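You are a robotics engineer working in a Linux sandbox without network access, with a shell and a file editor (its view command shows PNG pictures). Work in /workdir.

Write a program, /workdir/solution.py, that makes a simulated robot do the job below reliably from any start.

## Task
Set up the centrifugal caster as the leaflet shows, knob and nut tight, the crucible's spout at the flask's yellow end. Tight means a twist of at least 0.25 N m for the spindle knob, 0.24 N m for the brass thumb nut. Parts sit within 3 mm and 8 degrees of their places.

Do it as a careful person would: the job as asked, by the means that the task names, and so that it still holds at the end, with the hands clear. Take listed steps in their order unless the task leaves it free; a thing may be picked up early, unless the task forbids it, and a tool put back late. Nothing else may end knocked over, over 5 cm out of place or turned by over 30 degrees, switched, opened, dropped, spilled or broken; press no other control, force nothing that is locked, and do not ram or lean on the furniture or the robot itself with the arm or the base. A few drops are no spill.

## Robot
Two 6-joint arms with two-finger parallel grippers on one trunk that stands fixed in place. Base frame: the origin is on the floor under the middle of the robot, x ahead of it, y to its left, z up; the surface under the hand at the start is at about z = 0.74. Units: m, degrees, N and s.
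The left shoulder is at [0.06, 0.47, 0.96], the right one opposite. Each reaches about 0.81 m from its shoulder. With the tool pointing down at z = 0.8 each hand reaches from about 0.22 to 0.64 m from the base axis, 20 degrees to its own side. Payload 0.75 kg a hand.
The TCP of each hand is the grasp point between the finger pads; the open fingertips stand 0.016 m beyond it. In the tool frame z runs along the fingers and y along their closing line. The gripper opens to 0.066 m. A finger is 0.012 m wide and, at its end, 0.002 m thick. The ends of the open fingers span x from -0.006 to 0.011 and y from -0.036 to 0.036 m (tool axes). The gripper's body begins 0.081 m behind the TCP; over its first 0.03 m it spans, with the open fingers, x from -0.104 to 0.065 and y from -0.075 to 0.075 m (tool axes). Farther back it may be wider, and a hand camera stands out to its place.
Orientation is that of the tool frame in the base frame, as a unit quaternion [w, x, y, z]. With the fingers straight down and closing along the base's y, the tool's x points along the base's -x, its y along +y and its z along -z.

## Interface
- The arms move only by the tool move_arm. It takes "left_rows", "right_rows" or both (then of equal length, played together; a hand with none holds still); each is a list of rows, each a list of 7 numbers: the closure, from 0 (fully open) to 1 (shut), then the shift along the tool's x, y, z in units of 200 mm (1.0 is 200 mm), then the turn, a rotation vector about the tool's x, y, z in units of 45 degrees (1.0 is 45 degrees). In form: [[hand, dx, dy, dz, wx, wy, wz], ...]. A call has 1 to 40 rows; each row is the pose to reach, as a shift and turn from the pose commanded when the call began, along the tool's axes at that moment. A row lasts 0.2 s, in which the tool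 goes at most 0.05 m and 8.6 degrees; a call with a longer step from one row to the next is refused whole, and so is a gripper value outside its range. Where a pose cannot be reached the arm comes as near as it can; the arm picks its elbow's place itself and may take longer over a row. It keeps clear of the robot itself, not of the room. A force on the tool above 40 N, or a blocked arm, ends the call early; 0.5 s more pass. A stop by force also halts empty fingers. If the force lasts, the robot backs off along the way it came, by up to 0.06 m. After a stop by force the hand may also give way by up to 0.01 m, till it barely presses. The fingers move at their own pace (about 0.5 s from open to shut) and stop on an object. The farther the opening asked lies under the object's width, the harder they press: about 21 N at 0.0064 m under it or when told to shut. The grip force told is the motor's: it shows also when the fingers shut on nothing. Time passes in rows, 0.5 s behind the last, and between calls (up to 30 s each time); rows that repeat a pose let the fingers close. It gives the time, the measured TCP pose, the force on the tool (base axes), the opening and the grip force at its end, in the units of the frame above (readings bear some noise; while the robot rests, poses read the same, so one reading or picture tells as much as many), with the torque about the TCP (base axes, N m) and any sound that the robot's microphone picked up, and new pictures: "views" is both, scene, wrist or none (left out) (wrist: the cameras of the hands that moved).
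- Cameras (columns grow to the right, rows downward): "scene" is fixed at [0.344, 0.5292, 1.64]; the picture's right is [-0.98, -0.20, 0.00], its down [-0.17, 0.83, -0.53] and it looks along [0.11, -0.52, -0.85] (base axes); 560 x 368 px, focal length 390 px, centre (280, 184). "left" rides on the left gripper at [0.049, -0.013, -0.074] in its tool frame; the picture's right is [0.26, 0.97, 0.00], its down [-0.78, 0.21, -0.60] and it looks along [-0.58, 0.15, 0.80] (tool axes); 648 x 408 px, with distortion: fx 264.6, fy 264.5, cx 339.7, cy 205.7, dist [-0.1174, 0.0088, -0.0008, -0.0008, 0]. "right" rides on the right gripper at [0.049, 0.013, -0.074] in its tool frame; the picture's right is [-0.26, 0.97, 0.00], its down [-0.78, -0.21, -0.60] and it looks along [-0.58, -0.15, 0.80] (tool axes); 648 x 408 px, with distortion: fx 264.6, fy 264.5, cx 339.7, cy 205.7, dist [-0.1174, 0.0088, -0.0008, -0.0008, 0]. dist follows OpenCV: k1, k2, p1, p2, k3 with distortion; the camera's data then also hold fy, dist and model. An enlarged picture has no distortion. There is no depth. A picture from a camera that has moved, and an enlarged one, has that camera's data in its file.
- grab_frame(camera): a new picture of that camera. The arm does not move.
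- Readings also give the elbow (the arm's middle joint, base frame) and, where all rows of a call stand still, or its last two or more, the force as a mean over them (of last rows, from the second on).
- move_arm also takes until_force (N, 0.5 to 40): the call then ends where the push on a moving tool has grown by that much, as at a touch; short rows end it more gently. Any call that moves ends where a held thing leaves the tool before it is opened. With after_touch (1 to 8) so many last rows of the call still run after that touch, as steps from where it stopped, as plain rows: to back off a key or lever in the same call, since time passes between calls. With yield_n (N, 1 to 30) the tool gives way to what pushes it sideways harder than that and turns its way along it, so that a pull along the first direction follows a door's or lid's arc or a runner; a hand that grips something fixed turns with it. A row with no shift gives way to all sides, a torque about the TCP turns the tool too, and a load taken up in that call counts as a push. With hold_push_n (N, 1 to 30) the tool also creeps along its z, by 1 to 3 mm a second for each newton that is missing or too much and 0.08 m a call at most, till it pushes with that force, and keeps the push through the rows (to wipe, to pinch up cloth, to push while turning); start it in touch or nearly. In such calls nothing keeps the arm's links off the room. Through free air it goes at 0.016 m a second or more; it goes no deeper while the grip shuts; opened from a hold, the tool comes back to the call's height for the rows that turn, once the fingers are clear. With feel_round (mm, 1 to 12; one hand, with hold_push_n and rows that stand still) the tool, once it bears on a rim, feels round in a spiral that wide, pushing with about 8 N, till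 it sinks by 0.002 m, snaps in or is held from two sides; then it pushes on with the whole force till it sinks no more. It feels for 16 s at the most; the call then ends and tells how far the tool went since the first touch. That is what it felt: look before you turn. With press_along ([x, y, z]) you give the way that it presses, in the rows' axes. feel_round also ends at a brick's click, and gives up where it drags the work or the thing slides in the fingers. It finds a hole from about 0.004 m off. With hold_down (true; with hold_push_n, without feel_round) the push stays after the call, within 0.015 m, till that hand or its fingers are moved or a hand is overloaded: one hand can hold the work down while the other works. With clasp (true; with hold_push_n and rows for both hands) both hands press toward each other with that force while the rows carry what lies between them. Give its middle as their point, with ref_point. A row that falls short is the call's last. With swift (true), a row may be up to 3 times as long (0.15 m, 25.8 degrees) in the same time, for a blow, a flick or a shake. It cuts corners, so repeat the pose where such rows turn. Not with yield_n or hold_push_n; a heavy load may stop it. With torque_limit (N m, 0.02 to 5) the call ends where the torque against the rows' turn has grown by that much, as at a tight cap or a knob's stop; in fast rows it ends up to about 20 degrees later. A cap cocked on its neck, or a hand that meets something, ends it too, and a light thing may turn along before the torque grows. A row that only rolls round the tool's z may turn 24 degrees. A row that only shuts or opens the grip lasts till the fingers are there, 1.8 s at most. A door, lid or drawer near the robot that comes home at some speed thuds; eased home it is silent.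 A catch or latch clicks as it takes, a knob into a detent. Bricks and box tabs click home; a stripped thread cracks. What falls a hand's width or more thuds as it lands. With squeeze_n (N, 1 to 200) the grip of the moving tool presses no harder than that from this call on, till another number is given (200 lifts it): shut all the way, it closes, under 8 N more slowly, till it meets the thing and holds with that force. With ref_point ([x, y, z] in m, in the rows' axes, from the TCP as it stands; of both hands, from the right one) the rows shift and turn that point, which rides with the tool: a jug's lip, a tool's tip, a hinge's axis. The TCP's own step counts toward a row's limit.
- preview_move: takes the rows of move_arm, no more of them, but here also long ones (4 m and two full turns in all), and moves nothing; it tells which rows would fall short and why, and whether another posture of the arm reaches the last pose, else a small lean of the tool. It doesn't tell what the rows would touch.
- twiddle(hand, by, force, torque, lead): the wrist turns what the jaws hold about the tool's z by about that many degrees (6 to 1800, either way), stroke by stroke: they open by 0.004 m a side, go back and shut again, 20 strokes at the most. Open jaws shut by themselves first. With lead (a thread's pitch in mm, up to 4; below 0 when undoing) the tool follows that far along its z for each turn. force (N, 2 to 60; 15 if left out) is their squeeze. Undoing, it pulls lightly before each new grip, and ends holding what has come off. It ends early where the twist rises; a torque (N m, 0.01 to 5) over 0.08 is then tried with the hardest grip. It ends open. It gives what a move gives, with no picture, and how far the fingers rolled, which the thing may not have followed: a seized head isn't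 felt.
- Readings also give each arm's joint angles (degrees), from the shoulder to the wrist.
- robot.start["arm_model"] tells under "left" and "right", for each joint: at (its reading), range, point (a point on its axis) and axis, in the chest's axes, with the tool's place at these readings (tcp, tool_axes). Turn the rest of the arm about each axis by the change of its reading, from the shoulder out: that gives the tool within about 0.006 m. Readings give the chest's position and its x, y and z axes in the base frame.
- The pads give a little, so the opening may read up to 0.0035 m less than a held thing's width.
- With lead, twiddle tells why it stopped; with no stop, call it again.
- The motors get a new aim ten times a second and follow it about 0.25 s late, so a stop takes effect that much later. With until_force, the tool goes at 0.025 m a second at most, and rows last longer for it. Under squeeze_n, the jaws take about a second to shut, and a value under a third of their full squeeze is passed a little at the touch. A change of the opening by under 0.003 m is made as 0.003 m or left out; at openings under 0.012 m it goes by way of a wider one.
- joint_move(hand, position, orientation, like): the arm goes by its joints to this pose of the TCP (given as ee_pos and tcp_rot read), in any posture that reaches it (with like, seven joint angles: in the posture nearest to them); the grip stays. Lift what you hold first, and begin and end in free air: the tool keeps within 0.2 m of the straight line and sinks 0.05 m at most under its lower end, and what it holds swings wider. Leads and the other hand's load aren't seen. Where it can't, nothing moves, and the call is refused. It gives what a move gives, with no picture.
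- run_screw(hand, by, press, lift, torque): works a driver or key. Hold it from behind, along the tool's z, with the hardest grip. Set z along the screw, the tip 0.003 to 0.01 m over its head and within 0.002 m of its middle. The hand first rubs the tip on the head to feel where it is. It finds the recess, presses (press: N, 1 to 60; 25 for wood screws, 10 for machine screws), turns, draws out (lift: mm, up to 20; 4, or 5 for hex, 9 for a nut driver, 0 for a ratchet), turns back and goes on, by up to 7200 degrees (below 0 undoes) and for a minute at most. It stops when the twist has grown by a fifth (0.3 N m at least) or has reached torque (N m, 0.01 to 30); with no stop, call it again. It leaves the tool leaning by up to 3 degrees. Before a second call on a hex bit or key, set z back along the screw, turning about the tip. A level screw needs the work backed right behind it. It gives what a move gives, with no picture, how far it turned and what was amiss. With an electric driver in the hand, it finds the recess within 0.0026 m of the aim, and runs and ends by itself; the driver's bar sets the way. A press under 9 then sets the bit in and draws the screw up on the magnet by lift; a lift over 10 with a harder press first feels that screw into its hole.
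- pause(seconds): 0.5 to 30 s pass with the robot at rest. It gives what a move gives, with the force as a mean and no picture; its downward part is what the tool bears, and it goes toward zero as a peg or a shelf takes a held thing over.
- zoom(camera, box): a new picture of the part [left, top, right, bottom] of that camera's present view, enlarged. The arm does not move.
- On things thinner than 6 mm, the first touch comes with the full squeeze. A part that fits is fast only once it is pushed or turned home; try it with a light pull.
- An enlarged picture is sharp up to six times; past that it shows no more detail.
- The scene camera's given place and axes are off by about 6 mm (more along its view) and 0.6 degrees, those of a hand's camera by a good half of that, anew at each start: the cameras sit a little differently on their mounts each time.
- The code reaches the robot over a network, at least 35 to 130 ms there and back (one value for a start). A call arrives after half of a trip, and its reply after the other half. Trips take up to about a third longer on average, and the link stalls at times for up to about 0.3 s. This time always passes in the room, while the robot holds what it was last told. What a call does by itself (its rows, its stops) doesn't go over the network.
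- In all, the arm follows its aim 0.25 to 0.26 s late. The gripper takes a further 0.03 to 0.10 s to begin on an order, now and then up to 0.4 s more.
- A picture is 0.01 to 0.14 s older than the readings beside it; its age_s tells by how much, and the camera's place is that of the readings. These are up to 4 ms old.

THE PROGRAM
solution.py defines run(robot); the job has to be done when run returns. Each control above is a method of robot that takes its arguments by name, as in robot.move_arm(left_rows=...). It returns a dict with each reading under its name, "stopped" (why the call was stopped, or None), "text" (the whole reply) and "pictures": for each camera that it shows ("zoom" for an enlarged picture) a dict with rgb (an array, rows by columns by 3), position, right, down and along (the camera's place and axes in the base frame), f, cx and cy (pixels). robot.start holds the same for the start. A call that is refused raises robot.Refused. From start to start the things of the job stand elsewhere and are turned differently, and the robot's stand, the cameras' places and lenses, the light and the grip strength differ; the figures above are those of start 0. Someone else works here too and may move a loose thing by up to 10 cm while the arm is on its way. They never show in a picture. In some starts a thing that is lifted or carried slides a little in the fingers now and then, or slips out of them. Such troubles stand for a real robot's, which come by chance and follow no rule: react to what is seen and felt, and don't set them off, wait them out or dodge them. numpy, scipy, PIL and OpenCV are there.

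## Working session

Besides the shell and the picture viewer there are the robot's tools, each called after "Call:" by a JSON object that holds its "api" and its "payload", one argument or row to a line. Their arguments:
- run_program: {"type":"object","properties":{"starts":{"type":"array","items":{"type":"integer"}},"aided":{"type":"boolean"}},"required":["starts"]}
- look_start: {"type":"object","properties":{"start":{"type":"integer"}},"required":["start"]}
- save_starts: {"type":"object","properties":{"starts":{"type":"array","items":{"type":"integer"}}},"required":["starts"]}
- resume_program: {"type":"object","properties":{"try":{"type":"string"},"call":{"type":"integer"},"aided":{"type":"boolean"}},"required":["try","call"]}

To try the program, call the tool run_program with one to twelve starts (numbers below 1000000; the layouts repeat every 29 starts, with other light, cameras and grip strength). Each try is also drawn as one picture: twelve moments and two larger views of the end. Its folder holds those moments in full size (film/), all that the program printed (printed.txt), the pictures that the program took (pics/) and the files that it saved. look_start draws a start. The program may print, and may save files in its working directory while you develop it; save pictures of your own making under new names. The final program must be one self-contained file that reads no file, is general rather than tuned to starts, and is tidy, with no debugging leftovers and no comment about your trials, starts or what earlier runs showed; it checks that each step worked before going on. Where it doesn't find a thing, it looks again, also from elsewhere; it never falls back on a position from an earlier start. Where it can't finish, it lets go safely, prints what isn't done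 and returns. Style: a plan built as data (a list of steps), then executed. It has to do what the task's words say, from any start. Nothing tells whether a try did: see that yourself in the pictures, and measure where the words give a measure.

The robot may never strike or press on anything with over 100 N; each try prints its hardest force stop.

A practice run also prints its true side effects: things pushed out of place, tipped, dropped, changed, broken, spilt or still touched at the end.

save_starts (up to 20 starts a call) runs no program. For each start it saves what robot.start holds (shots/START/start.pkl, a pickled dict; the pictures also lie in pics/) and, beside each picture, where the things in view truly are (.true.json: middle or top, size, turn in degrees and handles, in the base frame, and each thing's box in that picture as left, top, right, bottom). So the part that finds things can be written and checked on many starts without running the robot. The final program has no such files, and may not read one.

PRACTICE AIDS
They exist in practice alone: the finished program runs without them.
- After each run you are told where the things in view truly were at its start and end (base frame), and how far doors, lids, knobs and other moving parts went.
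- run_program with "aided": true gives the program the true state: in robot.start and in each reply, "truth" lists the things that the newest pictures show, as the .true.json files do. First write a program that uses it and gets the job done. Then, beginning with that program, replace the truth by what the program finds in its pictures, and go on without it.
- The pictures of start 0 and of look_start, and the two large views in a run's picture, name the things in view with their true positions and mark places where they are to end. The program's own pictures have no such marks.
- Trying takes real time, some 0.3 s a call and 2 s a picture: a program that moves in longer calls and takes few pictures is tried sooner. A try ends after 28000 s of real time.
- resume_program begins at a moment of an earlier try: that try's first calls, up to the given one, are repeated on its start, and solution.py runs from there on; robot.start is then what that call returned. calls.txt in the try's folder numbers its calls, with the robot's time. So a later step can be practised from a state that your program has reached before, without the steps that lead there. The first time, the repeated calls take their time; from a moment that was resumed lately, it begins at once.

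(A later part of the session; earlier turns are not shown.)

```bash
cd /workdir && cat src/h_grasp.py src/g_place.py | tail -c +29501; cat src/e_hand.py
```

```text
]["scene"])
            _, uv, normal = map(np.vstack, zip(*[outline(picture, camera, body, (), 80) for body in self.things()]))
            picture.centre = picture.centre + best_shift(picture, uv, normal, 16, 1)[0]
            pictures.append(picture)
        score, T = leaflet_in(pictures, camera, self.base)
        if score < 0.25:
            raise Trouble("the leaflet is not to be seen")
        self.leaflet = Body("leaflet", T, shape=LEAFLET)


# ------------------------------------------------------------------ the robot's arms

UPPER_ARM, FOREARM, HAND, KINK = 0.3059, 0.3, 0.1997, 11.31 * DEG
JOINT_RANGE = np.array([[-170, -100, 28.5, -150, 10, -173], [170, 69.5, 170, 150, 124, 173]]) * DEG
FLANGE = np.array([[0, 0, 1.0], [0, 1, 0], [-1, 0, 0]])
DOWN = np.diag([-1.0, 1, -1])
WIDEST = 0.066
TRUNK_FRONT, TRUNK_TOP = 0.178, 0.847
SHOULDER_TORQUE, HEAVY = 12.0, 0.5
PRESS = 5 * MM
OUTERMOST = np.vstack([oblong(-15, 15, -75, 75, -81), oblong(0, 59, -25, 25, -80), oblong(-24, 24, -56, 56, -45),
                       oblong(-104, 30, -25, 25, -105), oblong(-30, 30, -25, 25, -150)]) * MM


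class Trouble(Exception):
    """Something did not go as planned."""


def chain(shoulder, q):
    """The tool's pose at these joint angles, and a point on each joint's axis with that axis."""
    R0 = rz(q[0])
    elbow = shoulder + R0 @ ry(q[1] + KINK) @ UP * UPPER_ARM
    R2 = R0 @ ry(q[1] + q[2] - np.pi / 2)
    wrist = elbow + R2[:, 0] * FOREARM
    R4 = R2 @ rx(q[3]) @ ry(q[4])
    T = pose(wrist + R4[:, 0] * HAND, R4 @ rx(q[5]) @ FLANGE)
    return T, [shoulder, shoulder, elbow, wrist, wrist, wrist], [UP, R0[:, 1], R0[:, 1], R2[:, 0], R4[:, 1], R4[:, 0]]


def jacobian(shoulder, q):
    """How the tool shifts and turns, in its own axes, with each joint."""
    T, points, axes = chain(shoulder, q)
    return np.c_[np.cross(axes, T[:3, 3] - points) @ T[:3, :3], axes @ T[:3, :3]].T


def wrist_of(T):
    return T[:3, 3] - HAND * T[:3, 2]


def joints_for(shoulder, T):
    w = wrist_of(T) - shoulder
    d = np.clip(norm(w), 0.05, UPPER_ARM + FOREARM - 1e-4)
    waist = np.arctan2(w[1], w[0])
    lift = np.arctan2(norm(w[:2]), w[2]) - np.arccos((UPPER_ARM ** 2 + d * d - FOREARM ** 2) / (2 * UPPER_ARM * d))
    bend = np.pi - np.arccos((UPPER_ARM ** 2 + FOREARM ** 2 - d * d) / (2 * UPPER_ARM * FOREARM))
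    M = (rz(waist) @ ry(lift + bend - np.pi / 2)).T @ T[:3, :3] @ FLANGE.T
    return np.array([waist, lift - KINK, bend + KINK, np.arctan2(M[1, 0], -M[2, 0]),
                     np.arccos(np.clip(M[0, 0], -1, 1)), np.arctan2(M[0, 1], M[0, 2])])


def tool_turn(heading=0.0, lean=0.0, cant=0.0):
    """Fingers down, then leaned so that they point toward a heading, and canted to one side."""
    return rz(heading) @ rx(cant) @ ry(-lean) @ DOWN


class Errors:
    """What the pictures have told about the readings: offsets of the six joints and a shift in the
    room, as a Gaussian process over the posture, the load and the time."""

    def __init__(self):
        self.states, self.slopes, self.values, self.noises = np.zeros((0, 8)), [], [], []
        self.weights = np.zeros((0, 9))
        self.count = 0

    @staticmethod
    def kernel(a, b):
        apart = a[:, None] - b
        near = np.exp(-0.5 * (norm(apart[..., :6])[..., None] / (20 * DEG)) ** 2)
        lately = 0.6 ** abs(apart[..., 7:])
        load = (a[:, None, 6:7] * b[:, 6:7]) * np.array([0, 1, 1, 0.5, 0.5, 0])
        joints = 3 ** 2 + 1.2 ** 2 * np.exp(-0.5 * (apart[..., :6] / (35 * DEG)) ** 2) + 0.2 ** 2 * near + 4 * load
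        shift = np.array([15, 15, 3]) ** 2 + 0.7 ** 2 * near + 0.5 ** 2 * lately
        return np.concatenate([(joints + 0.1 ** 2 * lately) * DEG ** 2, shift * MM ** 2], -1)

    def at(self, q, load):
        return (self.kernel(np.r_[q, load, self.count][None], self.states)[0] * self.weights).sum(0)

    def learn(self, q, load, slope, value, noise):
        self.count += 1
        self.states = np.vstack([self.states, np.r_[q, load, self.count]])[-60:]
        self.slopes, self.values, self.noises = (
            (old + [new])[-60:] for old, new in ((self.slopes, slope), (self.values, value), (self.noises, noise)))
        J, n = np.array(self.slopes), len(self.states)
        K = np.einsum("aik,abk,bjk->aibj", J, self.kernel(self.states, self.states), J, optimize=True)
        K[np.arange(n), :, np.arange(n)] += self.noises
        solved = np.linalg.solve(K.reshape(6 * n, 6 * n), np.ravel(self.values))
        self.weights = np.einsum("aik,ai->ak", J, solved.reshape(n, 6))


class Hand:
    """An arm with its gripper and camera. Poses given to it and taken from it are true ones."""

    def __init__(self, robot, side):
        self.robot, self.side = robot, side
        self.sign = 1 if side == "left" else -1
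        self.shoulder = np.array([0.06, 0.47 * self.sign, 0.96])
        self.flip = np.array([-self.sign, 1, 1, -self.sign, 1, -self.sign])
        self.errors, self.held, self.grasp, self.load, self.opening = Errors(), None, None, 0.0, WIDEST
        self.extra_sag, self.extra_rub, self.strength = np.zeros(6), np.zeros(6), SHOULDER_TORQUE
        self.read(robot.start)
        self.aim, self.aim_known = self.q, False
        self.lens = robot.start["pictures"][side]
        self.told_mount = self.mount = inv(self.read_pose(self.q)) @ camera_pose(self.lens)
        self.view = Picture(self.lens, self.mount)
        self.home = pose((0.28, 0.42 * self.sign, 1.06), DOWN)

    def read_pose(self, q):
        return chain(self.shoulder, q)[0]

    def true_pose(self, q):
        error = self.errors.at(q, self.load)
        return pose(error[6:]) @ self.read_pose(q + error[:6])

    def readings_for(self, T):
        q = joints_for(self.shoulder, T)
        for _ in range(3):
            error = self.errors.at(q, self.load)
            q = joints_for(self.shoulder, pose(-error[6:]) @ T) - error[:6]
        return q

    @property
    def T(self):
        return self.true_pose(self.q)

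    def read(self, reply):
        self.reply = reply
        self.gap = reply[self.side + "_finger_gap"]
        self.q = np.delete(reply[self.side + "_joint angles"], 2) * DEG * self.flip
        turned = Rotation.from_quat(np.roll(reply[self.side + "_tcp_rot"], -1)).as_matrix()
        self.sharpen(pose(reply[self.side + "_ee_pos"], turned), 0.04 * DEG)

    def sharpen(self, T, doubt):
        """Bring the joint readings into line with a reading of the tool's pose."""
        weights = 1 / slack(0.12, 0.12, 0.06, 0.06)
        J = jacobian(self.shoulder, self.q) * weights[:, None]
        miss = between(self.read_pose(self.q), T) * weights
        self.q = self.q + np.linalg.solve(J.T @ J + np.eye(6) / doubt ** 2, J.T @ miss)

    def learn(self, T, covariance):
        """Take in that a picture shows the tool at T."""
        error = self.errors.at(self.q, self.load)
        for _ in range(2):
            guess = pose(error[6:]) @ self.read_pose(self.q + error[:6])
            slope = np.c_[jacobian(self.shoulder, self.q + error[:6]), np.r_[guess[:3, :3].T, np.zeros((3, 3))]]
            miss = between(guess, T)
            value = miss + slope @ error
            spread = np.r_[[(2 * DEG) ** 2] * 6, [(5 * MM) ** 2] * 3][:, None] * slope.T
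            error = error + spread @ np.linalg.solve(slope @ spread + covariance, miss)
        self.errors.learn(self.q, self.load, slope, value, covariance)

    def lag(self, q, way):
        """How far the soft joints stay from their aim when they come from below (1) or above (-1)."""
        T, points, axes = chain(self.shoulder, q)
        sinks = -np.cross(axes, T[:3, 3] - points)[:, 2]
        out = norm((points[3] - self.shoulder)[:2])
        sag = sinks * (np.array([0, 0, 0.8, 2.2, 2.0, 0]) + self.load * np.array([0, 2.1, 3.5, 9, 9, 0]))
        sag[1] += 3.1 * out
        rub = np.array([0.14, 0.55 + 0.47 * sag[1], 0.45, 0.15, 0.2, 0.2])
        return (sag - way * rub) * DEG + self.extra_sag - way * self.extra_rub

    def send(self, aims, openings=None, **options):
        """Play these joint aims, one a row."""
        rows, last = [], self.aim
        for aim, opening in zip(aims, openings or [self.opening] * len(aims)):
            x = between(self.read_pose(last), self.read_pose(aim))
            count = int(max(norm(x[:3]) / 0.047, norm(x[3:]) / (8.2 * DEG))) + 1
            rows += [(last + (aim - last) * k / count, opening) for k in range(1, count + 1)]
            last = aim
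        for first in range(0, len(rows), 40):
            part, origin = rows[first:first + 40], self.read_pose(self.aim)
            options[self.side + "_rows"] = [
                np.r_[1 - opening / WIDEST, between(origin, self.read_pose(aim)) / slack(200, 200, 45, 45)].tolist()
                for aim, opening in part]
            self.read(self.robot.move_arm(**options))
            self.aim, self.opening = part[-1]
            if self.reply["stopped"] or "out of reach" in self.reply["text"]:
                self.aim, self.aim_known = self.q, False
            if self.reply["stopped"]:
                raise Trouble(f"the {self.side} arm stopped: {self.reply['stopped']}")

    def jump(self, q):
        """Go by the joints, after which the motors' aim is known exactly."""
        T = self.read_pose(q)
        self.read(self.robot.joint_move(
            hand=self.side, position=T[:3, 3].tolist(), like=np.insert(q * self.flip / DEG, 2, 0).tolist(),
            orientation=np.roll(Rotation.from_matrix(T[:3, :3]).as_quat(), 1).tolist()))
        self.aim, self.aim_known = q, True

    def renew_aim(self):
        if not self.aim_known:
            self.jump(np.clip(self.q - self.lag(self.q, 0), *JOINT_RANGE))

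    def leads(self, path):
        """The aims that lead the joints through these readings, and the way that each goes last."""
        way, aims = np.zeros(6), []
        for last, q in zip([self.q] + path, path):
            way = np.clip(way + (q - last) / (0.08 * DEG), -1, 1)
            aims.append(np.clip(q - self.lag(q, way), *JOINT_RANGE))
        return aims, way

    def follow(self, poses, free=True):
        """Go through these poses, one a row, and ease off so that the joints stay where they are.
        In free air a share of the miss is allowed for from then on."""
        poses = [T if self.reaches(T) else self.eased(T) for T in poses]
        path = [self.readings_for(T) for T in poses]
        aims, way = self.leads(path)
        self.send(aims + [aims[-1], np.clip(path[-1] - self.lag(path[-1], 0), *JOINT_RANGE)])
        if free:
            self.aim_known &= abs(self.q - path[-1])[[0, 3, 4, 5]].max() < 1.6 * DEG
            if norm(self.T[:3, 3] - poses[-1][:3, 3]) > 0.015:
                self.aim_known, self.extra_sag, self.extra_rub = False, np.zeros(6), np.zeros(6)
                raise Trouble(f"the {self.side} hand was held up")
            miss = 0.25 * np.clip(self.q - path[-1], -0.6 * DEG, 0.6 * DEG) * self.aim_known
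            miss[1] *= way[1] > 0 or self.lifts(self.q, self.load)
            self.extra_sag += miss
            self.extra_rub[1] -= miss[1] * way[1]
            self.renew_aim()

    def line(self, T, pace=0.02):
        """Poses from here to T, with the wrist on a straight line."""
        start = self.T
        x = between(start, T)
        count = int(max(norm(x[:3]) / pace, norm(x[3:]) / (6 * DEG))) + 1
        return [pose(wrist_of(start) * (1 - t) + wrist_of(T) * t, start[:3, :3] @ turn(x[3:] * t)) @ pose(UP * HAND)
                for t in np.arange(1, count + 1) / count]

    def go(self, T, across=5 * MM, height=6 * MM, pace=0.02, tries=5):
        """Go straight to T and correct till the tool is within these distances of it, aiming beyond it where
        friction keeps the tool too high or too low."""
        beyond = 0.0
        for attempt in range(tries):
            goal = self.eased(T)
            miss = self.T[:3, 3] - goal[:3, 3]
            if norm(miss[:2]) < across and abs(miss[2]) < height and norm(between(self.T, goal)[3:]) < 1.2 * DEG:
                break
            beyond -= 0.5 * np.clip(miss[2], -3 * MM, 3 * MM) * (attempt > 1)
            self.follow(self.line(raised(goal, beyond), pace))

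    def rub(self, T, point, radius):
        """Go to T and press a little, sweeping a point of the tool to and fro in one direction after another.
        The shoulder presses; under a heavy load, which would take it too far, the elbow does."""
        heavy = self.load > HEAVY
        q = self.readings_for(raised(self.eased(raised(T, -PRESS), heavy), 0 if heavy else PRESS))
        true, points, axes = chain(self.shoulder, q + self.errors.at(q, self.load)[:6])
        lever = np.cross(axes, apply(true, point) - points).T
        t = np.arange(1, 39)[:, None]
        sweeps = radius * np.sin(t * np.pi / 4) * np.c_[np.cos(t * np.pi / 38), np.sin(t * np.pi / 38), 0 * t]
        rolls = radius / 0.17 * np.sin(t * np.pi / 2.6)
        wiggle = np.c_[0 * t, 0 * t, np.linalg.solve(lever[:, 2:5], (sweeps - rolls * lever[:, 5]).T).T, rolls]
        aim = q - self.lag(q, np.eye(6)[2 if heavy else 1])
        aim[1] -= 0 if heavy else PRESS / lever[2, 1]
        self.send(list(np.clip(self.aim + np.minimum(t / 6, 1) * (aim + wiggle - self.aim), *JOINT_RANGE)) + [aim])

    def effort(self, q, load):
        """The share of its strength that the shoulder needs to lift the arm with a load."""
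        T, points, _ = chain(self.shoulder, q)
        out = ([points[2], points[3], T[:3, 3]] - self.shoulder) @ rz(q[0])[:, 0]
        return out @ (9.5, 8.0, 3.5 + 9.81 * load) / self.strength

    def lifts(self, q, load):
        return self.effort(q, load) < 0.96

    def reaches(self, T):
        _, lift, bend, *_ = self.readings_for(T)
        return lift < JOINT_RANGE[1, 1] and bend > JOINT_RANGE[0, 2] + 1.5 * DEG

    def gets_to(self, T):
        """Whether the way to T spares the shoulder a lift that is beyond it with what it holds now."""
        return self.lifts(self.q, self.load) or not self.held or \
            self.readings_for(raised(T, self.T[2, 3] - T[2, 3] - 0.03))[1] > self.q[1]

    def tipped(self, T, pivot, angle):
        """T, tipped about a point away from the shoulder."""
        return pose(pivot, turn(unit(np.cross(UP, wrist_of(T) - self.shoulder)) * angle)) @ pose(-pivot) @ T

    def eased(self, T, shoulder_rests=False):
        """T, tipped about the held part or the fingertips as far as it takes to reach it and to spare the
        shoulder a lift that is beyond it."""
        pivot, angles = (T @ self.held.T if self.held else T)[:3, 3], np.arange(-15, 5) * DEG
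        _, lift, bend, *_ = np.transpose([self.readings_for(self.tipped(T, pivot, angle)) for angle in angles])
        resting, farthest = np.interp([self.q[1], JOINT_RANGE[1, 1] - DEG], np.maximum.accumulate(lift), angles)
        straightest = np.interp(-JOINT_RANGE[0, 2] - 2.5 * DEG, -bend, angles)
        wanted = resting if shoulder_rests or resting > 0 and not self.lifts(self.q, self.load) else 0.0
        return self.tipped(T, pivot, min(wanted, farthest, straightest))

    def rise(self, height, pace=0.02):
        self.follow(self.line(self.eased(raised(self.T, height)), pace), free=False)

    def grip(self, opening):
        if opening != self.opening:
            self.send([self.aim], [opening])

    def holds(self):
        return self.gap > max(self.grasp.width - 6 * MM, 0.5 * MM)

    def empty(self):
        self.held.T, self.held.held = self.T @ self.held.T, False
        self.held, self.load = None, 0.0

    def strain(self, T, load=0.0, lifting=False):
        """How awkward a pose is; infinite where it is out of reach or the load cannot be lifted from it."""
        if norm(wrist_of(T) - self.shoulder) > 0.63:
            return np.inf
        q = self.readings_for(T)
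        if (q < JOINT_RANGE[0] + 3 * DEG).any() or (q > JOINT_RANGE[1] - 3 * DEG).any():
            return np.inf
        room, effort = self.trunk_room(q), self.effort(q, load)
        if room < 4 * MM or lifting and effort > 0.965:
            return np.inf
        q = q / DEG
        return (max(0, 60 - q[2]) / 18) ** 2 + (max(0, 40 - q[4]) / 20) ** 2 + (q[3] / 70) ** 2 + (q[5] / 130) ** 2 \
            + max(0, 2 - room / 0.008) ** 2 + (25 if lifting else 8) * max(0, effort - 0.88)

    def trunk_room(self, q):
        x, _, z = apply(self.read_pose(q), OUTERMOST).T
        return np.maximum(x - TRUNK_FRONT, z - TRUNK_TOP).min()

    def calibrate(self):
        """Find where the camera sits from where it shows the open fingers."""
        self.grip(WIDEST)
        jaws, here = self.jaws(), np.eye(4)
        picture = self.picture(oblong(0, 0, -0.036, 0.036, 0.01), 0.012)
        snap(picture, here, jaws, [pose(self.mount[:3, 2] * d * MM) for d in range(-15, 16, 3)], (), 0.012)
        for reach in (25, 10):
            fit([picture], here, slack(), {jaws: slack(5, 5, 0.07, 0.07)}, reach=reach)
        if jaws.support > 0.65:
            self.view.mount = self.mount = inv(jaws.T) @ self.mount
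        return jaws.support > 0.65

    def jaws(self):
        return Body("jaws", np.eye(4), True, jaws_shape(round(self.gap / MM, 1)))

    def picture(self, points=None, margin=0.0):
        """A picture of the whole view, or enlarged so that it holds these points of the tool frame."""
        if points is None:
            data = self.robot.grab_frame(camera=self.side)["pictures"][self.side]
        else:
            X = apply(inv(self.mount), points)
            X = np.concatenate([X + (a, b, 0) for a in (-margin, margin) for b in (-margin, margin)])
            flat = np.clip(X[:, :2] / np.maximum(X[:, 2:], 0.01), (-1.5, -1), (1.5, 1))
            r2, (k1, k2) = (flat ** 2).sum(1, keepdims=True), self.lens["dist"][:2]
            uv = flat * (1 + k1 * r2 + k2 * r2 ** 2) * self.lens["f"] + (self.lens["cx"], self.lens["cy"])
            whole = np.array(self.lens["rgb"].shape[1::-1])
            size = whole * np.clip((np.ptp(uv, axis=0) / whole).max(), 1 / 6, 0.9)
            corner = np.clip((uv.min(0) + uv.max(0) - size) / 2, 0, whole - size)
            box = np.r_[corner, corner + size].astype(int).tolist()
            data = self.robot.zoom(camera=self.side, box=box)["pictures"]["zoom"]
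        self.sharpen(camera_pose(data) @ inv(self.told_mount), 0.1 * DEG)
        return Picture(data, self.mount)
```

```bash
cd /workdir && cat src/c_parts.py src/f_find.py; ls runs* tries* 2>/dev/null | head; ls
```

```text
# ------------------------------------------------------------------ the caster's parts and the gripper

def add_pin(shape, x, y, r, z0, z1):
    return shape.lathe([(r, z0), (r, z1 - 1.3), (r - 1, z1)], x, y, 16)


def base_shape():
    s = Shape(3)
    s.loft([oblong(e - 79.7, 79.7 - e, e - 69.7, 69.7 - e, z, 3 - 0.9 * e) for e, z in
            ((2.5, 0), (0.75, 0.75), (0, 2.5), (0, 7.5), (0.75, 9.25), (2.5, 10))], soft=range(6))
    s.lathe([(61.8, 10), (60.5, 42.2), (59.7, 44.8), (48, 49.7)], soft=(1, 2, 3))
    s.spacing = 1.5
    s.lathe([(35.8, 49.7), (35.8, 61.7)], sides=32, soft=(0,))
    s.spacing = 1
    s.lathe([(5.5, 62), (5.5, 69), (5, 70.5)], sides=16, soft=(1, 2))
    for x, y, z in oblong(-67.2, 67.2, -57.3, 57.3, 11):
        s.mark(circle(3.8, z, x, y, 16))
    return add_pin(add_pin(s, 0, 0, 4.7, 69, 100), 24, 0, 3, 62, 71)


def arm_shape():
    s = Shape(3).box(-150, 182, -20, 20, 0, 12).box(177, 182, -20, 20, 12, 66)
    s.spacing = 1
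    s.mark(circle(6.2, 12)).mark(circle(3.5, 12, 24, 0, 24))
    for x, y in ((52, 0), (84, 0), (142, 11), (142, -11)):
        add_pin(s, x, y, 3, 12, 19)
    return add_pin(s, -120, 0, 4, 12, 64.5)


def disc_shape(r, top, hole, sides=48, boss=0):
    s = Shape().lathe([(r, boss), (r, top)], sides=sides).mark(circle(hole, top))
    return s.lathe([(r / 2, 0), (r / 2, boss)], drawn=False) if boss else s


def carriage_shape():
    s = Shape().box(-31.8, 31.8, -24.8, 24.8, 0.3, 15.8)
    s.solids = []
    s.box(-31.8, 31.8, -24.8, 24.8, 0, 8, drawn=False)
    for a in (-1, 1):
        s.box(*sorted((a * 27.5, a * 31.8)), -24.8, 24.8, 0, 15.8, drawn=False)
        s.box(-31.8, 31.8, *sorted((a * 20.5, a * 24.8)), 0, 15.8, drawn=False)
        s.mark(circle(3.6, 8.2, a * 16, 0, 20))
    return s.mark(oblong(-27.5, 27.5, -20.5, 20.5, 15.8)).mark(oblong(-27.2, 27.2, -20.2, 20.2, 8.2))


def cradle_shape():
    s = Shape().box(-20, 20, -9.6, 9.6, 0, 8, drawn=False)
    for a in (-1, 1):
        s.loft([[(x, a * y, z) for y, z in ((9.6, 0), (28, 0), (28, 24.3), (26, 24.3), (9.6, 8))]
                for x in (-20, 20)], crease=20)
        s.mark(circle(3.8, 8, 0, a * 11, 20))
        s.line((a * 20, -9.6, 8), (a * 20, 9.6, 8), UP, (a, 0, 0))
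        s.line((a * 20, -9.6, 0), (a * 20, 9.6, 0), -UP, (a, 0, 0))
    seam = np.isclose(abs(s.edges[:, 1]), 9.6 * MM) & (s.edges[:, 2] < 7.99 * MM)
    s.edges = s.edges[~seam]
    return s


def crucible_shape():
    s = Shape().loft([oblong(e - 25.7, 26.9 - e, e - 19.2, 19.2 - e, z, 11.2 - e / 2) for e, z in
                      ((2.2, 1), (0, 5), (0, 34), (1.8, 36))], soft=range(4))
    s.mark(oblong(-20.3, 21.5, -13.1, 13.1, 36.1, 6)).mark(circle(3.6, 41, 0, 26.1, 16)[:, [2, 0, 1]], (1, 0, 0))
    return s.loft([circle(r, x, 0, 26.1, 24)[:, [2, 0, 1]] for r, x in ((8.1, 26), (8.1, 39), (6, 41))], soft=range(3))


def flask_shape():
    def ring(r, x):
        return circle(r, x, 0, 25, 48)[:, [2, 0, 1]]

    s = Shape().loft([ring(25, -29.8), ring(25, 29.8)])
    for x in (-27.7, -20.5):
        for a, b in zip(ring(25.1, x), np.roll(ring(25.1, x), -1, 0)):
            outward = unit((a + b) / 2 - (x, 0, 25))
            s.line(a, b, outward, outward)
    return s.mark(ring(23.5, -29.8), (-1, 0, 0)).mark(ring(23.5, 29.8), (1, 0, 0))


@lru_cache(None)
def jaws_shape(gap):
    s = Shape()
    for a in (-1, 1):
        def at(x, y, z):
            return x, a * (gap / 2 + y), z

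        s.loft([[at(x0, y0, z), at(x1, y0, z), at(x1, y1, z), at(x0, y1, z)] for x0, x1, y0, y1, z in
                ((-1.3, 8.7, 0, 1.4, 14.9), (-19, 17.9, 4.9, 23.7, -34))])
        for x in (-9.1, 8.4):
            s.line(at(2, 1.75, -2.4), at(x, 4.9, -34), (0, -a, 0), (0, -a, 0))
        s.loft([[at(x0, 5, z), at(x1, 5, z), at(x2, 10, z), at(x2, y, z), at(x0, y, z)] for x0, x1, x2, y, z in
                ((-19, 18, 19, 24, -34), (-22, 22, 28, 40, -46), (-26, 25, 33, 40, -66))], drawn=False)
    return s


def gripper_shape():
    s = Shape(10).box(-28, 28, -75, 75, -111, -68).box(-30, 30, -30, 30, -200, -111)
    return s.box(-120, -28, -25, 25, -135, -78).box(28, 65, -27, 27, -100, -72)


# tint: log brightness, red over green and green over blue, against the bench.
# patch: middle, length and width of what has that tint, in mm. symmetry: like positions in a turn.
Kind = namedtuple("Kind", "shape tint patch symmetry mass")
GREEN, RED, YELLOW, BLUE = (-0.3, -0.21, 0.1), (-0.45, 0.7, 0.04), (0.0, 0.2, 0.85), (-0.55, -0.32, -0.35)
BLACK, GREY, WHITE = (-0.75, 0.0, -0.03), (-0.15, 0.0, -0.02), (0.4, 0.04, 0.05)
ROUND = 48
KINDS = {
    "base": Kind(base_shape(), GREEN, (0, 0, 20, 160, 140), 1, 0.0),
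    "arm": Kind(arm_shape(), GREEN, (16, 0, 10, 332, 42), 1, 0.55),
    "collar": Kind(disc_shape(16, 10, 5.5), GREY, (0, 0, 8, 30, 30), ROUND, 0.05),
    "knob": Kind(disc_shape(21, 20, 5.3, 8, 6), BLACK, (0, 0, 16, 38, 38), 8, 0.03),
    "large weight": Kind(disc_shape(26, 12, 4.6), RED, (0, 0, 10, 46, 46), ROUND, 0.2),
    "small weight": Kind(disc_shape(20, 12, 4.6), RED, (0, 0, 10, 36, 36), ROUND, 0.12),
    "nut": Kind(disc_shape(15.5, 14, 4.3, 12, 4), YELLOW, (0, 0, 12, 28, 28), 12, 0.05),
    "carriage": Kind(carriage_shape(), BLACK, (0, 0, 10, 64, 50), 2, 0.05),
    "cradle": Kind(cradle_shape(), BLUE, (0, 0, 14, 40, 56), 2, 0.05),
    "crucible": Kind(crucible_shape(), WHITE, (2, 0, 32, 54, 38), 1, 0.05),
    "flask": Kind(flask_shape(), YELLOW, (-24, 0, 45, 9, 44), 1, 0.2),
}
GRIPPER, FOREARM_SHAPE = gripper_shape(), Shape(20).box(-250, 25, -30, 30, -28, 28)
FLASK_REST = Shape(8).box(-35, 35, -36, 36, 0, 12)
LEAFLET = Shape(15).loft([[(-4, y, 0), (195, y, 0), (165, y, 275), (134, y, 275)] for y in (-222, 222)])


# ------------------------------------------------------------------ finding things on the bench

CELL = 2.5 * MM
GRID = np.stack(np.meshgrid(np.arange(0.1, 0.85, CELL), np.arange(-0.65, 0.65, CELL), indexing="ij"), -1)
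TINT = np.array([[1 / 3, 1 / 3, 1 / 3], [1, -1, 0], [0, 1, -1]], np.float32)


def flattened(T, z=BENCH):
    return pose((T[0, 3], T[1, 3], z), rz(yaw_of(T)))


def covered(picture, carrier, bodies):
    """The pixels that these bodies take up, and a little more."""
    mask = np.zeros(picture.rgb.shape[:2], np.uint8)
    for body in bodies:
        for solid in body.shape.solids:
            corners = apply(in_camera(picture, carrier, body), solid.corners)
            if corners[:, 2].max() > 0.02:
                cv2.fillConvexPoly(mask, cv2.convexHull(picture.project(corners).astype(np.int32)), 1)
    return cv2.dilate(mask, np.ones((5, 5), np.uint8)) > 0


def likeness(tints, tint):
    leeway = np.array([0.28, 0.05 + 0.25 * abs(tint[1]), 0.05 + 0.25 * abs(tint[2])], np.float32)
    return np.exp(-0.5 * (((tints - np.float32(tint)) / leeway) ** 2).sum(-1))


class PlanView:
    """A picture laid out on the bench as tints, without what the `known` bodies take up."""

    def __init__(self, picture, carrier, known):
        camera = carrier @ picture.mount
        self.eye = camera[:3, 3]
        points = apply(inv(camera), np.dstack([GRID, np.full(GRID.shape[:2], BENCH)]))
        uv = picture.project(points).astype(np.float32)
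        free = cv2.remap(np.uint8(~covered(picture, carrier, known)), uv, None, cv2.INTER_NEAREST) > 0
        self.seen = free & picture.shows(uv) & (norm(GRID - self.eye[:2]) < 1.5 * (self.eye[2] - BENCH))
        tints = cv2.remap(picture.tone, uv, None, cv2.INTER_LINEAR) @ TINT.T
        plain = self.seen & (norm(tints[..., 1:]) < 0.15) & (tints[..., 0] > 4.4)
        self.bench = np.median(tints[plain], 0) if plain.any() else np.float32([5, 0, 0])
        self.tints = (tints - self.bench) * self.seen[..., None]
        around = cv2.medianBlur(np.uint8((self.tints[..., 0] * 100 + 128).clip(0, 255)), 41) / 100 - 1.28
        self.odd = 1 - np.exp(-((self.tints[..., 0] - around) / 0.1) ** 2 - (norm(self.tints[..., 1:]) / 0.1) ** 2)

    def guesses(self, kind, most=4):
        """For each patch that has the tint and size of this kind, the poses that would explain it."""
        middle, (length, width) = np.array(kind.patch[:3]) * MM, np.array(kind.patch[3:]) * MM
        nearer = 1 - middle[2] / (self.eye[2] - BENCH)
        like = np.float32(likeness(self.tints, kind.tint) * self.odd - 0.25) * self.seen
        count = int(np.ceil((120 if length > 0.2 else 36) / kind.symmetry))
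        yaws = np.arange(count) * 2 * np.pi / kind.symmetry / count
        half = int((np.hypot(length, width) / 2 + 0.02) / CELL / nearer)
        cells = np.stack(np.mgrid[-half:half + 1, -half:half + 1], -1) * CELL * nearer
        scores = []
        for yaw in yaws:
            out = (abs(cells @ rz(yaw)[:2, :2]) - (length / 2, width / 2)).max(-1)
            inner, ring = out <= 0, (out > 3 * MM) & (out < 14 * MM)
            scores.append(cv2.filter2D(like, -1, np.float32(inner / inner.sum() - ring / ring.sum())))
        best = np.max(scores, 0)
        for _ in range(most):
            cell = np.unravel_index(best.argmax(), best.shape)
            if best[cell] < 0.15:
                return
            spot = np.r_[self.eye[:2] + (GRID[cell] - self.eye[:2]) * nearer, BENCH + middle[2]]
            yield [pose(spot, rz(yaw)) @ pose(-middle) for yaw, score in zip(yaws, scores)
                   if score[cell] > 0.75 * best[cell]]
            best[norm(GRID - GRID[cell]) < 0.02 + width / 2] = 0


def snap(picture, carrier, body, poses, screens, reach):
    """Give the body the best of these poses, shifted by up to `reach` onto the picture's edges."""
    best, camera = (-1.0, poses[0]), carrier @ picture.mount
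    for T in poses:
        body.T = T
        points, uv, normal = outline(picture, carrier, body, screens, 120)
        if len(points) > 15:
            scale = picture.f / np.median(apply(in_camera(picture, carrier, body), points)[:, 2])
            shift, score = best_shift(picture, uv, normal, reach * scale, max(1, round(1.4 * MM * scale)))
            axes = picture.mount if body.held else camera
            if score > best[0]:
                best = score, pose(axes[:3, :2] @ shift / scale) @ body.T
    body.T = best[1]
    return best[0]


def settle(picture, carrier, body, groups, screens, reach):
    """Fit a body as it is, then from the best of each group of poses, till it fits well; keep the best."""
    results = []
    for poses in [None] + groups:
        if poses:
            snap(picture, carrier, body, poses, screens, reach)
        for span in (20, 8):
            fit([picture], carrier, slack(), {body: slack(2, 2, 3, 3 * (body.kind.symmetry < ROUND))}, screens, span)
        results.append((body.support * in_sight(picture, carrier, body, screens), body.T))
        if results[-1][0] > 0.75:
            break
    body.support, body.T = max(results, key=itemgetter(0))


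def slide_along(picture, carrier, body, screens, reach):
    """Shift a long body along itself till its marks lie on the picture's edges."""
    marks = Body(body.name, body.T, shape=body.shape.marks)
    snap(picture, carrier, marks, [body.T @ pose((x, 0, 0)) for x in np.arange(-reach, reach, 3 * MM)], screens, 2 * MM)
    body.T = marks.T


def marks_support(picture, carrier, body, screens):
    """How much of what tells a part's ends apart is in the picture; not a number where that is hidden."""
    marks = Body(body.name, body.T, shape=body.shape.marks)
    fit([picture], carrier, slack(), {marks: slack(0.5, 0.5)}, [other for other in screens if other is not body], 4)
    return marks.support if marks.seen > 12 else np.nan


def share_seen(picture, carrier, body, screens):
    eye = inv(in_camera(picture, carrier, body))[:3, 3]
    facing = body.shape.facing(eye)[:, :3]
    whole = (~body.shape.hides(eye, facing, -0.15 * MM)).sum()
    return len(outline(picture, carrier, body, screens, len(facing))[0]) / max(whole, 1)


def in_sight(picture, carrier, body, screens, share=0.3):
    """Whether enough of a part shows to measure it; of the long arm a stretch will do."""
    return body.name == "arm" or share_seen(picture, carrier, body, screens) > share


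def pin_contrast(picture, hand, T):
    """How uneven the picture is on the hub where a base at T would have its drive pin."""
    pin, hub, spindle = (covered(picture, hand.T, [Body("pin", T, shape=add_pin(Shape(), *sizes))])
                         for sizes in ((24, 0, 3.5, 62, 71), (0, 0, 32, 60.7, 62), (0, 0, 7.5, 62, 102)))
    tones = picture.blurred(1.0).mean(2)[pin & hub & ~spindle & ~covered(picture, hand.T, [hand.jaws()])]
    return tones.std() + 0.01 if len(tones) > 0.3 * pin.sum() else np.nan


def leaflet_in(pictures, camera, base):
    """The upright sheet behind the base whose outline the pictures show best: its score and pose."""
    maps = np.max([picture.edge_maps(1) for picture in pictures], 0)
    corners = np.array([(0, -210, 3), (0, 210, 3), (132, 210, 265), (132, -210, 265)]) * MM
    sides = np.linspace(corners, np.roll(corners, -1, 0), 20, axis=1)
    spots = base.T[:3, 3] + np.mgrid[0.07:0.36:0.005, -0.3:0.3:0.005, 0:1].reshape(3, -1).T
    results = []
    for yaw in np.arange(-30, 31, 1.5) * DEG:
        uv = pictures[-1].project(apply(inv(camera), spots[:, None, None] + sides @ rz(yaw).T))
        du, dv = np.moveaxis(uv[:, :, -1:] - uv[:, :, :1], -1, 0)
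        shown = pictures[-1].shows(uv)
        u, v = np.moveaxis((uv + 0.5).astype(int) * shown[..., None], -1, 0)
        scores = (maps[np.round(np.arctan2(du, -dv) * 8 / np.pi).astype(int) % 8, v, u] * shown).mean((1, 2))
        results.append((scores.max(), pose(spots[scores.argmax()], rz(yaw))))
    return max(results, key=itemgetter(0))


runs:
002_start1
004_start0
005_start0
006_start0
007_start0
008_start0
009_start0
009_start29
010_start0
bak
dev
pics
runs
shots
solution.py
src
start0
```

```bash
cd /workdir && cat dev/full.py dev/rec.py dev/lib.py dev/sum.sh dev/l.sh dev/shows.py dev/mk.sh
```

```text
@_wrap(Fitter,'inspect')
def _(old,P,h,part,seat,*a):
    old(P,h,part,seat,*a); m=between(seat.T,part.T); print(f'  INSPECT {part.name} miss {f1(m[:3],1e3)}{f1(m[3:],1/DEG)} sup {part.support:.2f} true {R.tr(part.name)}')
@_wrap(Fitter,'swing')
def _(old,P,h,part,g,a,b):
    t=old(P,h,part,g,a,b); print(f'  {R.n} swing {(b-a)/DEG:.0f} M {t} gap {h.gap*1e3:.1f}'); return t
@_wrap(Fitter,'grab')
def _(old,P,part,m):
    G=m.grasp.G; s=f"TAKE {part.name} {m.hand.side[0]} cost {m.cost:.1f} w{m.grasp.width*1e3:.0f} lean {np.arcsin(-G[2,0])/DEG:.0f} cant {np.arcsin(G[2,1])/DEG:.0f} slant {m.grasp.slant} at {f1(part.T[:3,3],1e3)} to {f1(m.goal[:3,3],1e3)}"
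    print(s); return old(P,part,m)
@_wrap(Job,'recover')
def _(old,P):
    keep(P,'RECOVER'); return old(P)
for _n in ('locate','find','make_room_for','fit','tighten'):
    @_wrap(Job,_n)
    def _(old,P,task):
        try: return old(P,task)
        except (Trouble,R.Refused) as e:
            print(f'[{R.n}] {task.action} {task.part}: {str(e)[:90]}',file=R.out); R.troubles+=1
            if R.troubles>MAXTROUBLE: raise RuntimeError('too many troubles')
            raise
MAXTROUBLE=8; RESUME=None; LAST=99
def main(R):
    R.troubles=0; t0=time.time()
    if RESUME: P=restore(*RESUME[:2])
    else: P=Job(R); P.k=0
    if RESUME and len(RESUME)>2: P.recover()
    while P.k<min(LAST,len(PLAN)):
        task=PLAN[P.k]
        if not P.carry_out(task): break
        P.k+=1; keep(P,f'DONE {task.action} {task.part}')
    P.withdraw(); print(f'steps {P.k}/{len(PLAN)} calls {R.n} pics {R.npic} t={R.time:.0f} real {time.time()-t0:.0f} cpu {time.process_time():.0f}',file=R.out)

import pickle, sys, time, traceback, glob, os
np.set_printoptions(precision=4,suppress=True,linewidth=170)
TKIND={'caster arm':'arm','spindle collar':'collar','large counterweight':'large weight','small counterweight':'small weight','crucible carriage':'carriage','crucible':'crucible','flask cradle':'cradle','plaster flask':'flask','spindle knob':'knob','brass thumb nut':'nut'}
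class Rec:
    def __init__(s,robot):
        s.robot=robot; s.log=[('start',{},s.strip(robot.start))]; s.start=robot.start; s.Refused=robot.Refused; s.out=sys.stdout; sys.stdout=open('log.txt','w',buffering=1); s.truth={}; s.time=0; s.note(robot.start); s.npic=0; s.call0=0
    def strip(s,r):
        r=dict(r); r['pictures']={c:{k:v for k,v in p.items() if k!='rgb'} for c,p in r.get('pictures',{}).items()}; return r
    def note(s,r):
        s.time=r.get('time',s.time); s.last=r
    def __getattr__(s,n):
        def f(**k):
            r=getattr(s.robot,n)(**k); s.log.append((n,dict(k),s.strip(r))); s.note(r)
            if r.get('pictures'): s.npic+=1
            if 'out of reach' in r['text']: print('   STOPPED (not really) out of reach')
            if n=='joint_move': print(f'  {s.n} JUMP')
            if r.get('stopped'): print('   STOPPED',n,r['stopped'])
            for l in r['text'].split('\n'):
                if 'sound' in l or 'heard' in l: print('   SOUND',l)
            return r
        return f
    @property
    def n(s): return len(s.log)-1+s.call0
    def tag(s,**k): s.log[-1][2].update(k)
    def save(s): pickle.dump(s.log,open('log.pkl','wb'))
    def tr(s,name): return ' '.join(f"[{t['centre']} y{t['yaw']} t{t['tilt']} z{t['foot_top_z']}]" for t in s.last.get('truth',[]) if TKIND.get(t['name'])==name)
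def _ids():
    d={id(v):('g',k) for k,v in globals().items() if isinstance(v,type) and v.__module__==Rec.__module__ or k in ('Grasp','Move','Solid','Task')}
    d[id(R)]=('g','R')
    for k,v in KINDS.items(): d[id(v)]=('k',k); d[id(v.shape)]=('s',k)
    return d
def keep(P,label):
    d=_ids()
    class Pk(pickle.Pickler):
        def persistent_id(s,o): return d.get(id(o))
    Pk(open(f'state_{R.n}.pkl','wb')).dump(P); print(f'== {label}: call {R.n} t={R.time}')
def restore(run,call):
    class Up(pickle.Unpickler):
        def persistent_load(s,p): return globals()[p[1]] if p[0]=='g' else KINDS[p[1]] if p[0]=='k' else KINDS[p[1]].shape
    R.call0=call
    return Up(open(f'/workdir/runs/{run}/state_{call}.pkl','rb')).load()
def f1(v,s=1): return '('+' '.join(f'{x*s:.1f}' for x in v)+')'
def dpose(A,B): return f1(B[:3,3]-A[:3,3],1e3)+f1(rotvec(B[:3,:3]@A[:3,:3].T),1/DEG)
def ft(h): return f"F{f1(h.reply[h.side+'_wrist_force'])} M{h.reply[h.side+'_ft_torque']} gap {h.gap*1e3:.1f}/{h.reply[h.side+'_gripper_force']}"
def _wrap(cls,name):
    def deco(g):
        old=getattr(cls,name); setattr(cls,name,lambda *a,**k:g(old,*a,**k))
    return deco
@_wrap(Hand,'follow')
def _(old,h,poses,*a,**k):
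    try: return old(h,poses,*a,**k)
    finally: print(f'  {R.n} {h.side[0]} follow {len(poses)} to {f1(poses[-1][:3,3],1e3)} miss {dpose(poses[-1],h.T)} {ft(h)}')
@_wrap(Hand,'rub')
def _(old,h,T,point,r):
    a=apply(h.T,point)-apply(T,point); old(h,T,point,r); print(f'  {R.n} {h.side[0]} rub {r*1e3:.1f} {f1(a,1e3)}->{f1(apply(h.T,point)-apply(T,point),1e3)} tilt {tilt_of(h.T@h.held.T)/DEG:.1f} {ft(h)}')
@_wrap(Hand,'grip')
def _(old,h,o,*a,**k):
    n=R.n; old(h,o,*a,**k)
    if R.n>n: print(f'  {R.n} {h.side[0]} grip {o*1e3:.0f} {ft(h)}')
@_wrap(Workplace,'measure')
def _(old,P,h,pic,free,*a,**k):
    b=next(iter(free)); rel=inv(h.T)@b.T; T0=h.T; B0=b.T; ok=old(P,h,pic,free,*a,**k)
    R.log[-1][2].setdefault('fits',[]).append((h.T,h.mount,[(x.name,x.T,x.held) for x in list(free)+[h.held]*bool(h.held)],h.gap))
    print(f'  {R.n} {h.side[0]} pic{R.npic} {b.name} ok={ok} sup {b.support:.2f}/{b.seen} tool moved rel. {dpose(T0,B0@inv(b.T)@h.T)}'); return ok
@_wrap(Workplace,'find_held')
def _(old,P,h,pic):
    b=h.held; T0=b.T
    try: old(P,h,pic)
    finally:
        R.log[-1][2].setdefault('fits',[]).append((h.T,h.mount,[(b.name,b.T,True)],h.gap))
        print(f'  {R.n} {h.side[0]} pic{R.npic} held {b.name} sup {b.support:.2f}/{b.seen} change {dpose(T0,b.T)} at {f1((h.T@b.T)[:3,3],1e3)} tilt {tilt_of(h.T@b.T)/DEG:.1f} true {R.tr(b.name)}')
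def run(robot):
    global R
    R=Rec(robot)
    try: main(R)
    except Exception: traceback.print_exc(file=sys.stdout); print(traceback.format_exc().splitlines()[-1],file=R.out)
    finally: R.save()
import glob,json,pickle,sys,os,time
sys.path.insert(0,'/workdir/dev')
from mont import mont
for _f in sorted(glob.glob('/workdir/src/*.py')): exec(compile(open(_f).read(),_f,'exec'),globals())
np.set_printoptions(precision=4,suppress=True,linewidth=180)
def load(f):
    d=json.load(open(f[:-4]+'.json')); d={k:(np.array(v) if isinstance(v,list) else v) for k,v in d.items()}
    d['rgb']=cv2.imread(f)[...,::-1].copy(); return d
def draw(pic,carrier,bodies,screens=(),s=2,gain=1.4):
    im=cv2.resize(np.clip(pic.rgb[...,::-1]*float(gain),0,255).astype(np.uint8),None,fx=s,fy=s,interpolation=cv2.INTER_CUBIC)
    cols=[(0,255,255),(255,0,255),(255,255,0),(0,128,255),(0,255,0)]
    for k,b in enumerate(bodies):
        _,uv,_=outline(pic,carrier,b,list(bodies)+list(screens),900)
        for u,v in (uv+.5)*s-.5: cv2.circle(im,(int(u*16),int(v*16)),12 if s>1 else 6,cols[k%5],-1,cv2.LINE_AA if s>1 else 8,4)
    return im
def backproj(d,uv,z):
    C=camera_pose(d); uv=np.array(uv,float); r=np.c_[(uv-[d['cx'],d['cy']])/d['f'],np.ones(len(uv))]@C[:3,:3].T
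    return C[:3,3]+r*((z-C[2,3])/r[:,2])[:,None]
def runlog(run):
    L=pickle.load(open(f'/workdir/runs/{run}/log.pkl','rb')); fs=sorted(glob.glob(f'/workdir/runs/{run}/pics/*_zoom.png'),key=lambda f:int(f.split('/')[-1].split('_')[0])); k=0; last=L[0][2]
    for n,a,r in L:
        if 'left_ee_pos' in r: last=r
        if n=='zoom': r['file']=fs[k]; r['last']=last; k+=1
    return L
def rpose(r,h): return pose(r[h+'_ee_pos'],Rotation.from_quat(r[h+'_tcp_rot'],scalar_first=True).as_matrix())
def plot(series,title='',w=520,h=380,xl=None,yl=None,line=False):
    im=np.full((h,w,3),255,np.uint8); X=np.concatenate([np.ravel(s[0]) for s in series]);Y=np.concatenate([np.ravel(s[1]) for s in series])
    xl=xl or (X.min(),X.max()+1e-9); yl=yl or (Y.min(),Y.max()+1e-9)
    f=lambda x,y:(int(40+(x-xl[0])/(xl[1]-xl[0])*(w-50)),int(h-20-(y-yl[0])/(yl[1]-yl[0])*(h-40)))
    def ticks(a,b):
        s=10**np.floor(np.log10((b-a)/4)); s*=max(k for k in (1,2,5) if k*s<=(b-a)/4*1.001); return np.arange(np.ceil(a/s),np.floor(b/s)+1)*s
    for x in ticks(*xl): cv2.line(im,f(x,yl[0]),f(x,yl[1]),(220,220,220)); cv2.putText(im,'%g'%round(x,6),(f(x,0)[0]-10,h-5),0,0.4,(0,0,0))
    for y in ticks(*yl): cv2.line(im,f(xl[0],y),f(xl[1],y),(220,220,220)); cv2.putText(im,'%g'%round(y,6),(2,f(0,y)[1]+4),0,0.4,(0,0,0))
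    cols=[(200,0,0),(0,0,220),(0,150,0),(0,150,220),(180,0,180),(150,150,0),(0,0,0),(120,120,120)]
    for k,(x,y) in enumerate(series):
        P=[f(a,b) for a,b in zip(x,y)]
        for p in P: cv2.circle(im,p,2,cols[k%8],-1)
        if line and P: cv2.polylines(im,[np.array(P)],False,cols[k%8])
    cv2.putText(im,title,(45,14),0,0.5,(0,0,0)); return im
def runlog(run):
    L=pickle.load(open(f'/workdir/runs/{run}/log.pkl','rb')); last=L[0][2]
    fs=sorted([f for f in glob.glob(f'/workdir/runs/{run}/pics/*.png') if not os.path.basename(f).startswith('000_')],key=lambda f:int(f.split('/')[-1].split('_')[0])); k=0
    for c in last['pictures']: last['pictures'][c]['rgb']=np.zeros((408,648,3),np.uint8)
    for n,a,r in L:
        if 'left_ee_pos' in r: last=r
        if n in ('zoom','grab_frame'): r['file']=fs[k]; r['last']=last; k+=1
    return L
from types import SimpleNamespace as NS
KIND={'caster arm':'arm','spindle collar':'collar','large counterweight':'large weight','small counterweight':'small weight','crucible carriage':'carriage','crucible':'crucible','flask cradle':'cradle','plaster flask':'flask','spindle knob':'knob','brass thumb nut':'nut'}
def tpose(t):
    k=KIND[t['name']]; T=pose([*t['centre'][:2],t['foot_top_z'][0]],rz(t['yaw']*DEG))
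    if k=='arm': T=T@pose([-16*MM,0,0])
    if k=='crucible': T=T@pose([-7*MM,0,0])
    if k=='flask': T[2,3]=t['centre'][2]-0.025; T=T@pose(R=rz(90*DEG))
    return T
def state(run,call):
    class Up(pickle.Unpickler):
        def persistent_load(s,p): return globals().get(p[1]) if p[0]=='g' else KINDS[p[1]] if p[0]=='k' else KINDS[p[1]].shape
    return Up(open(f'/workdir/runs/{run}/state_{call}.pkl','rb')).load()
#!/bin/bash
grep -E "^(==|TAKE|[a-z])|INSPECT|STOPPED|SOUND" /workdir/runs/$1/log.txt | sed 's/ true \[\[.*//; s/the commanded pose is now the measured one//; s/(the readings are from after the stop)//' | cut -c1-${2:-150}
#!/bin/bash
/workdir/dev/lg.sh $1 $2 $3 400 | sed 's/M\[[^]]*\] //; s/pic[0-9]* //; s/-0\.0\b/0/g; s/\b0\.0\b/0/g; s/ok=True //; s/follow/f/; s/change //; s/sup //' | cut -c1-${4:-170}
import sys,os,cv2,numpy as np
# shows.py run:call ...
from lib import *
ims=[];Ls={}
for a in sys.argv[1:]:
    run,c=a.split(':'); run=glob.glob(f'/workdir/runs/{run}')[0].split('/')[-1]
    if run not in Ls: Ls[run]=runlog(run)
    L=Ls[run]; c=int(c)
    while 'file' not in L[c][2]: c-=1
    r=L[c][2]; d=load(r['file'])
    if 'fits' in r and not os.environ.get('RAW'):
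        T,mount,bs,gap=r['fits'][-1]; pic=Picture(d,mount)
        im=draw(pic,T,[Body(*b) for b in bs]+[Body('jaws',np.eye(4),True,jaws_shape(round(gap/MM,1)))],s=1,gain=1.25)
    else: im=np.clip(d['rgb'][...,::-1]*1.25,0,255).astype(np.uint8)
    im=cv2.resize(im,(648,408)) if im.shape[:2]!=(408,648) else im.copy()
    cv2.putText(im,f'{run[9:]}:{c}',(5,20),0,0.7,(0,0,255),2); ims.append(im)
k=1 if len(ims)==1 else 2 if len(ims)<5 else 3
while len(ims)%k: ims.append(ims[0]*0)
im=np.vstack([np.hstack(ims[i:i+k]) for i in range(0,len(ims),k)])
if k==3: im=cv2.resize(im,None,fx=.75,fy=.75,interpolation=cv2.INTER_AREA)
cv2.imwrite('/workdir/dev/a.png',im)
#!/bin/bash
cd /workdir
if [ -z "$1" ]; then cat src/*.py > solution.py; else cat src/*.py dev/rec.py "$@" > solution.py; fi
python3 -c "exec(open('solution.py').read())"
```

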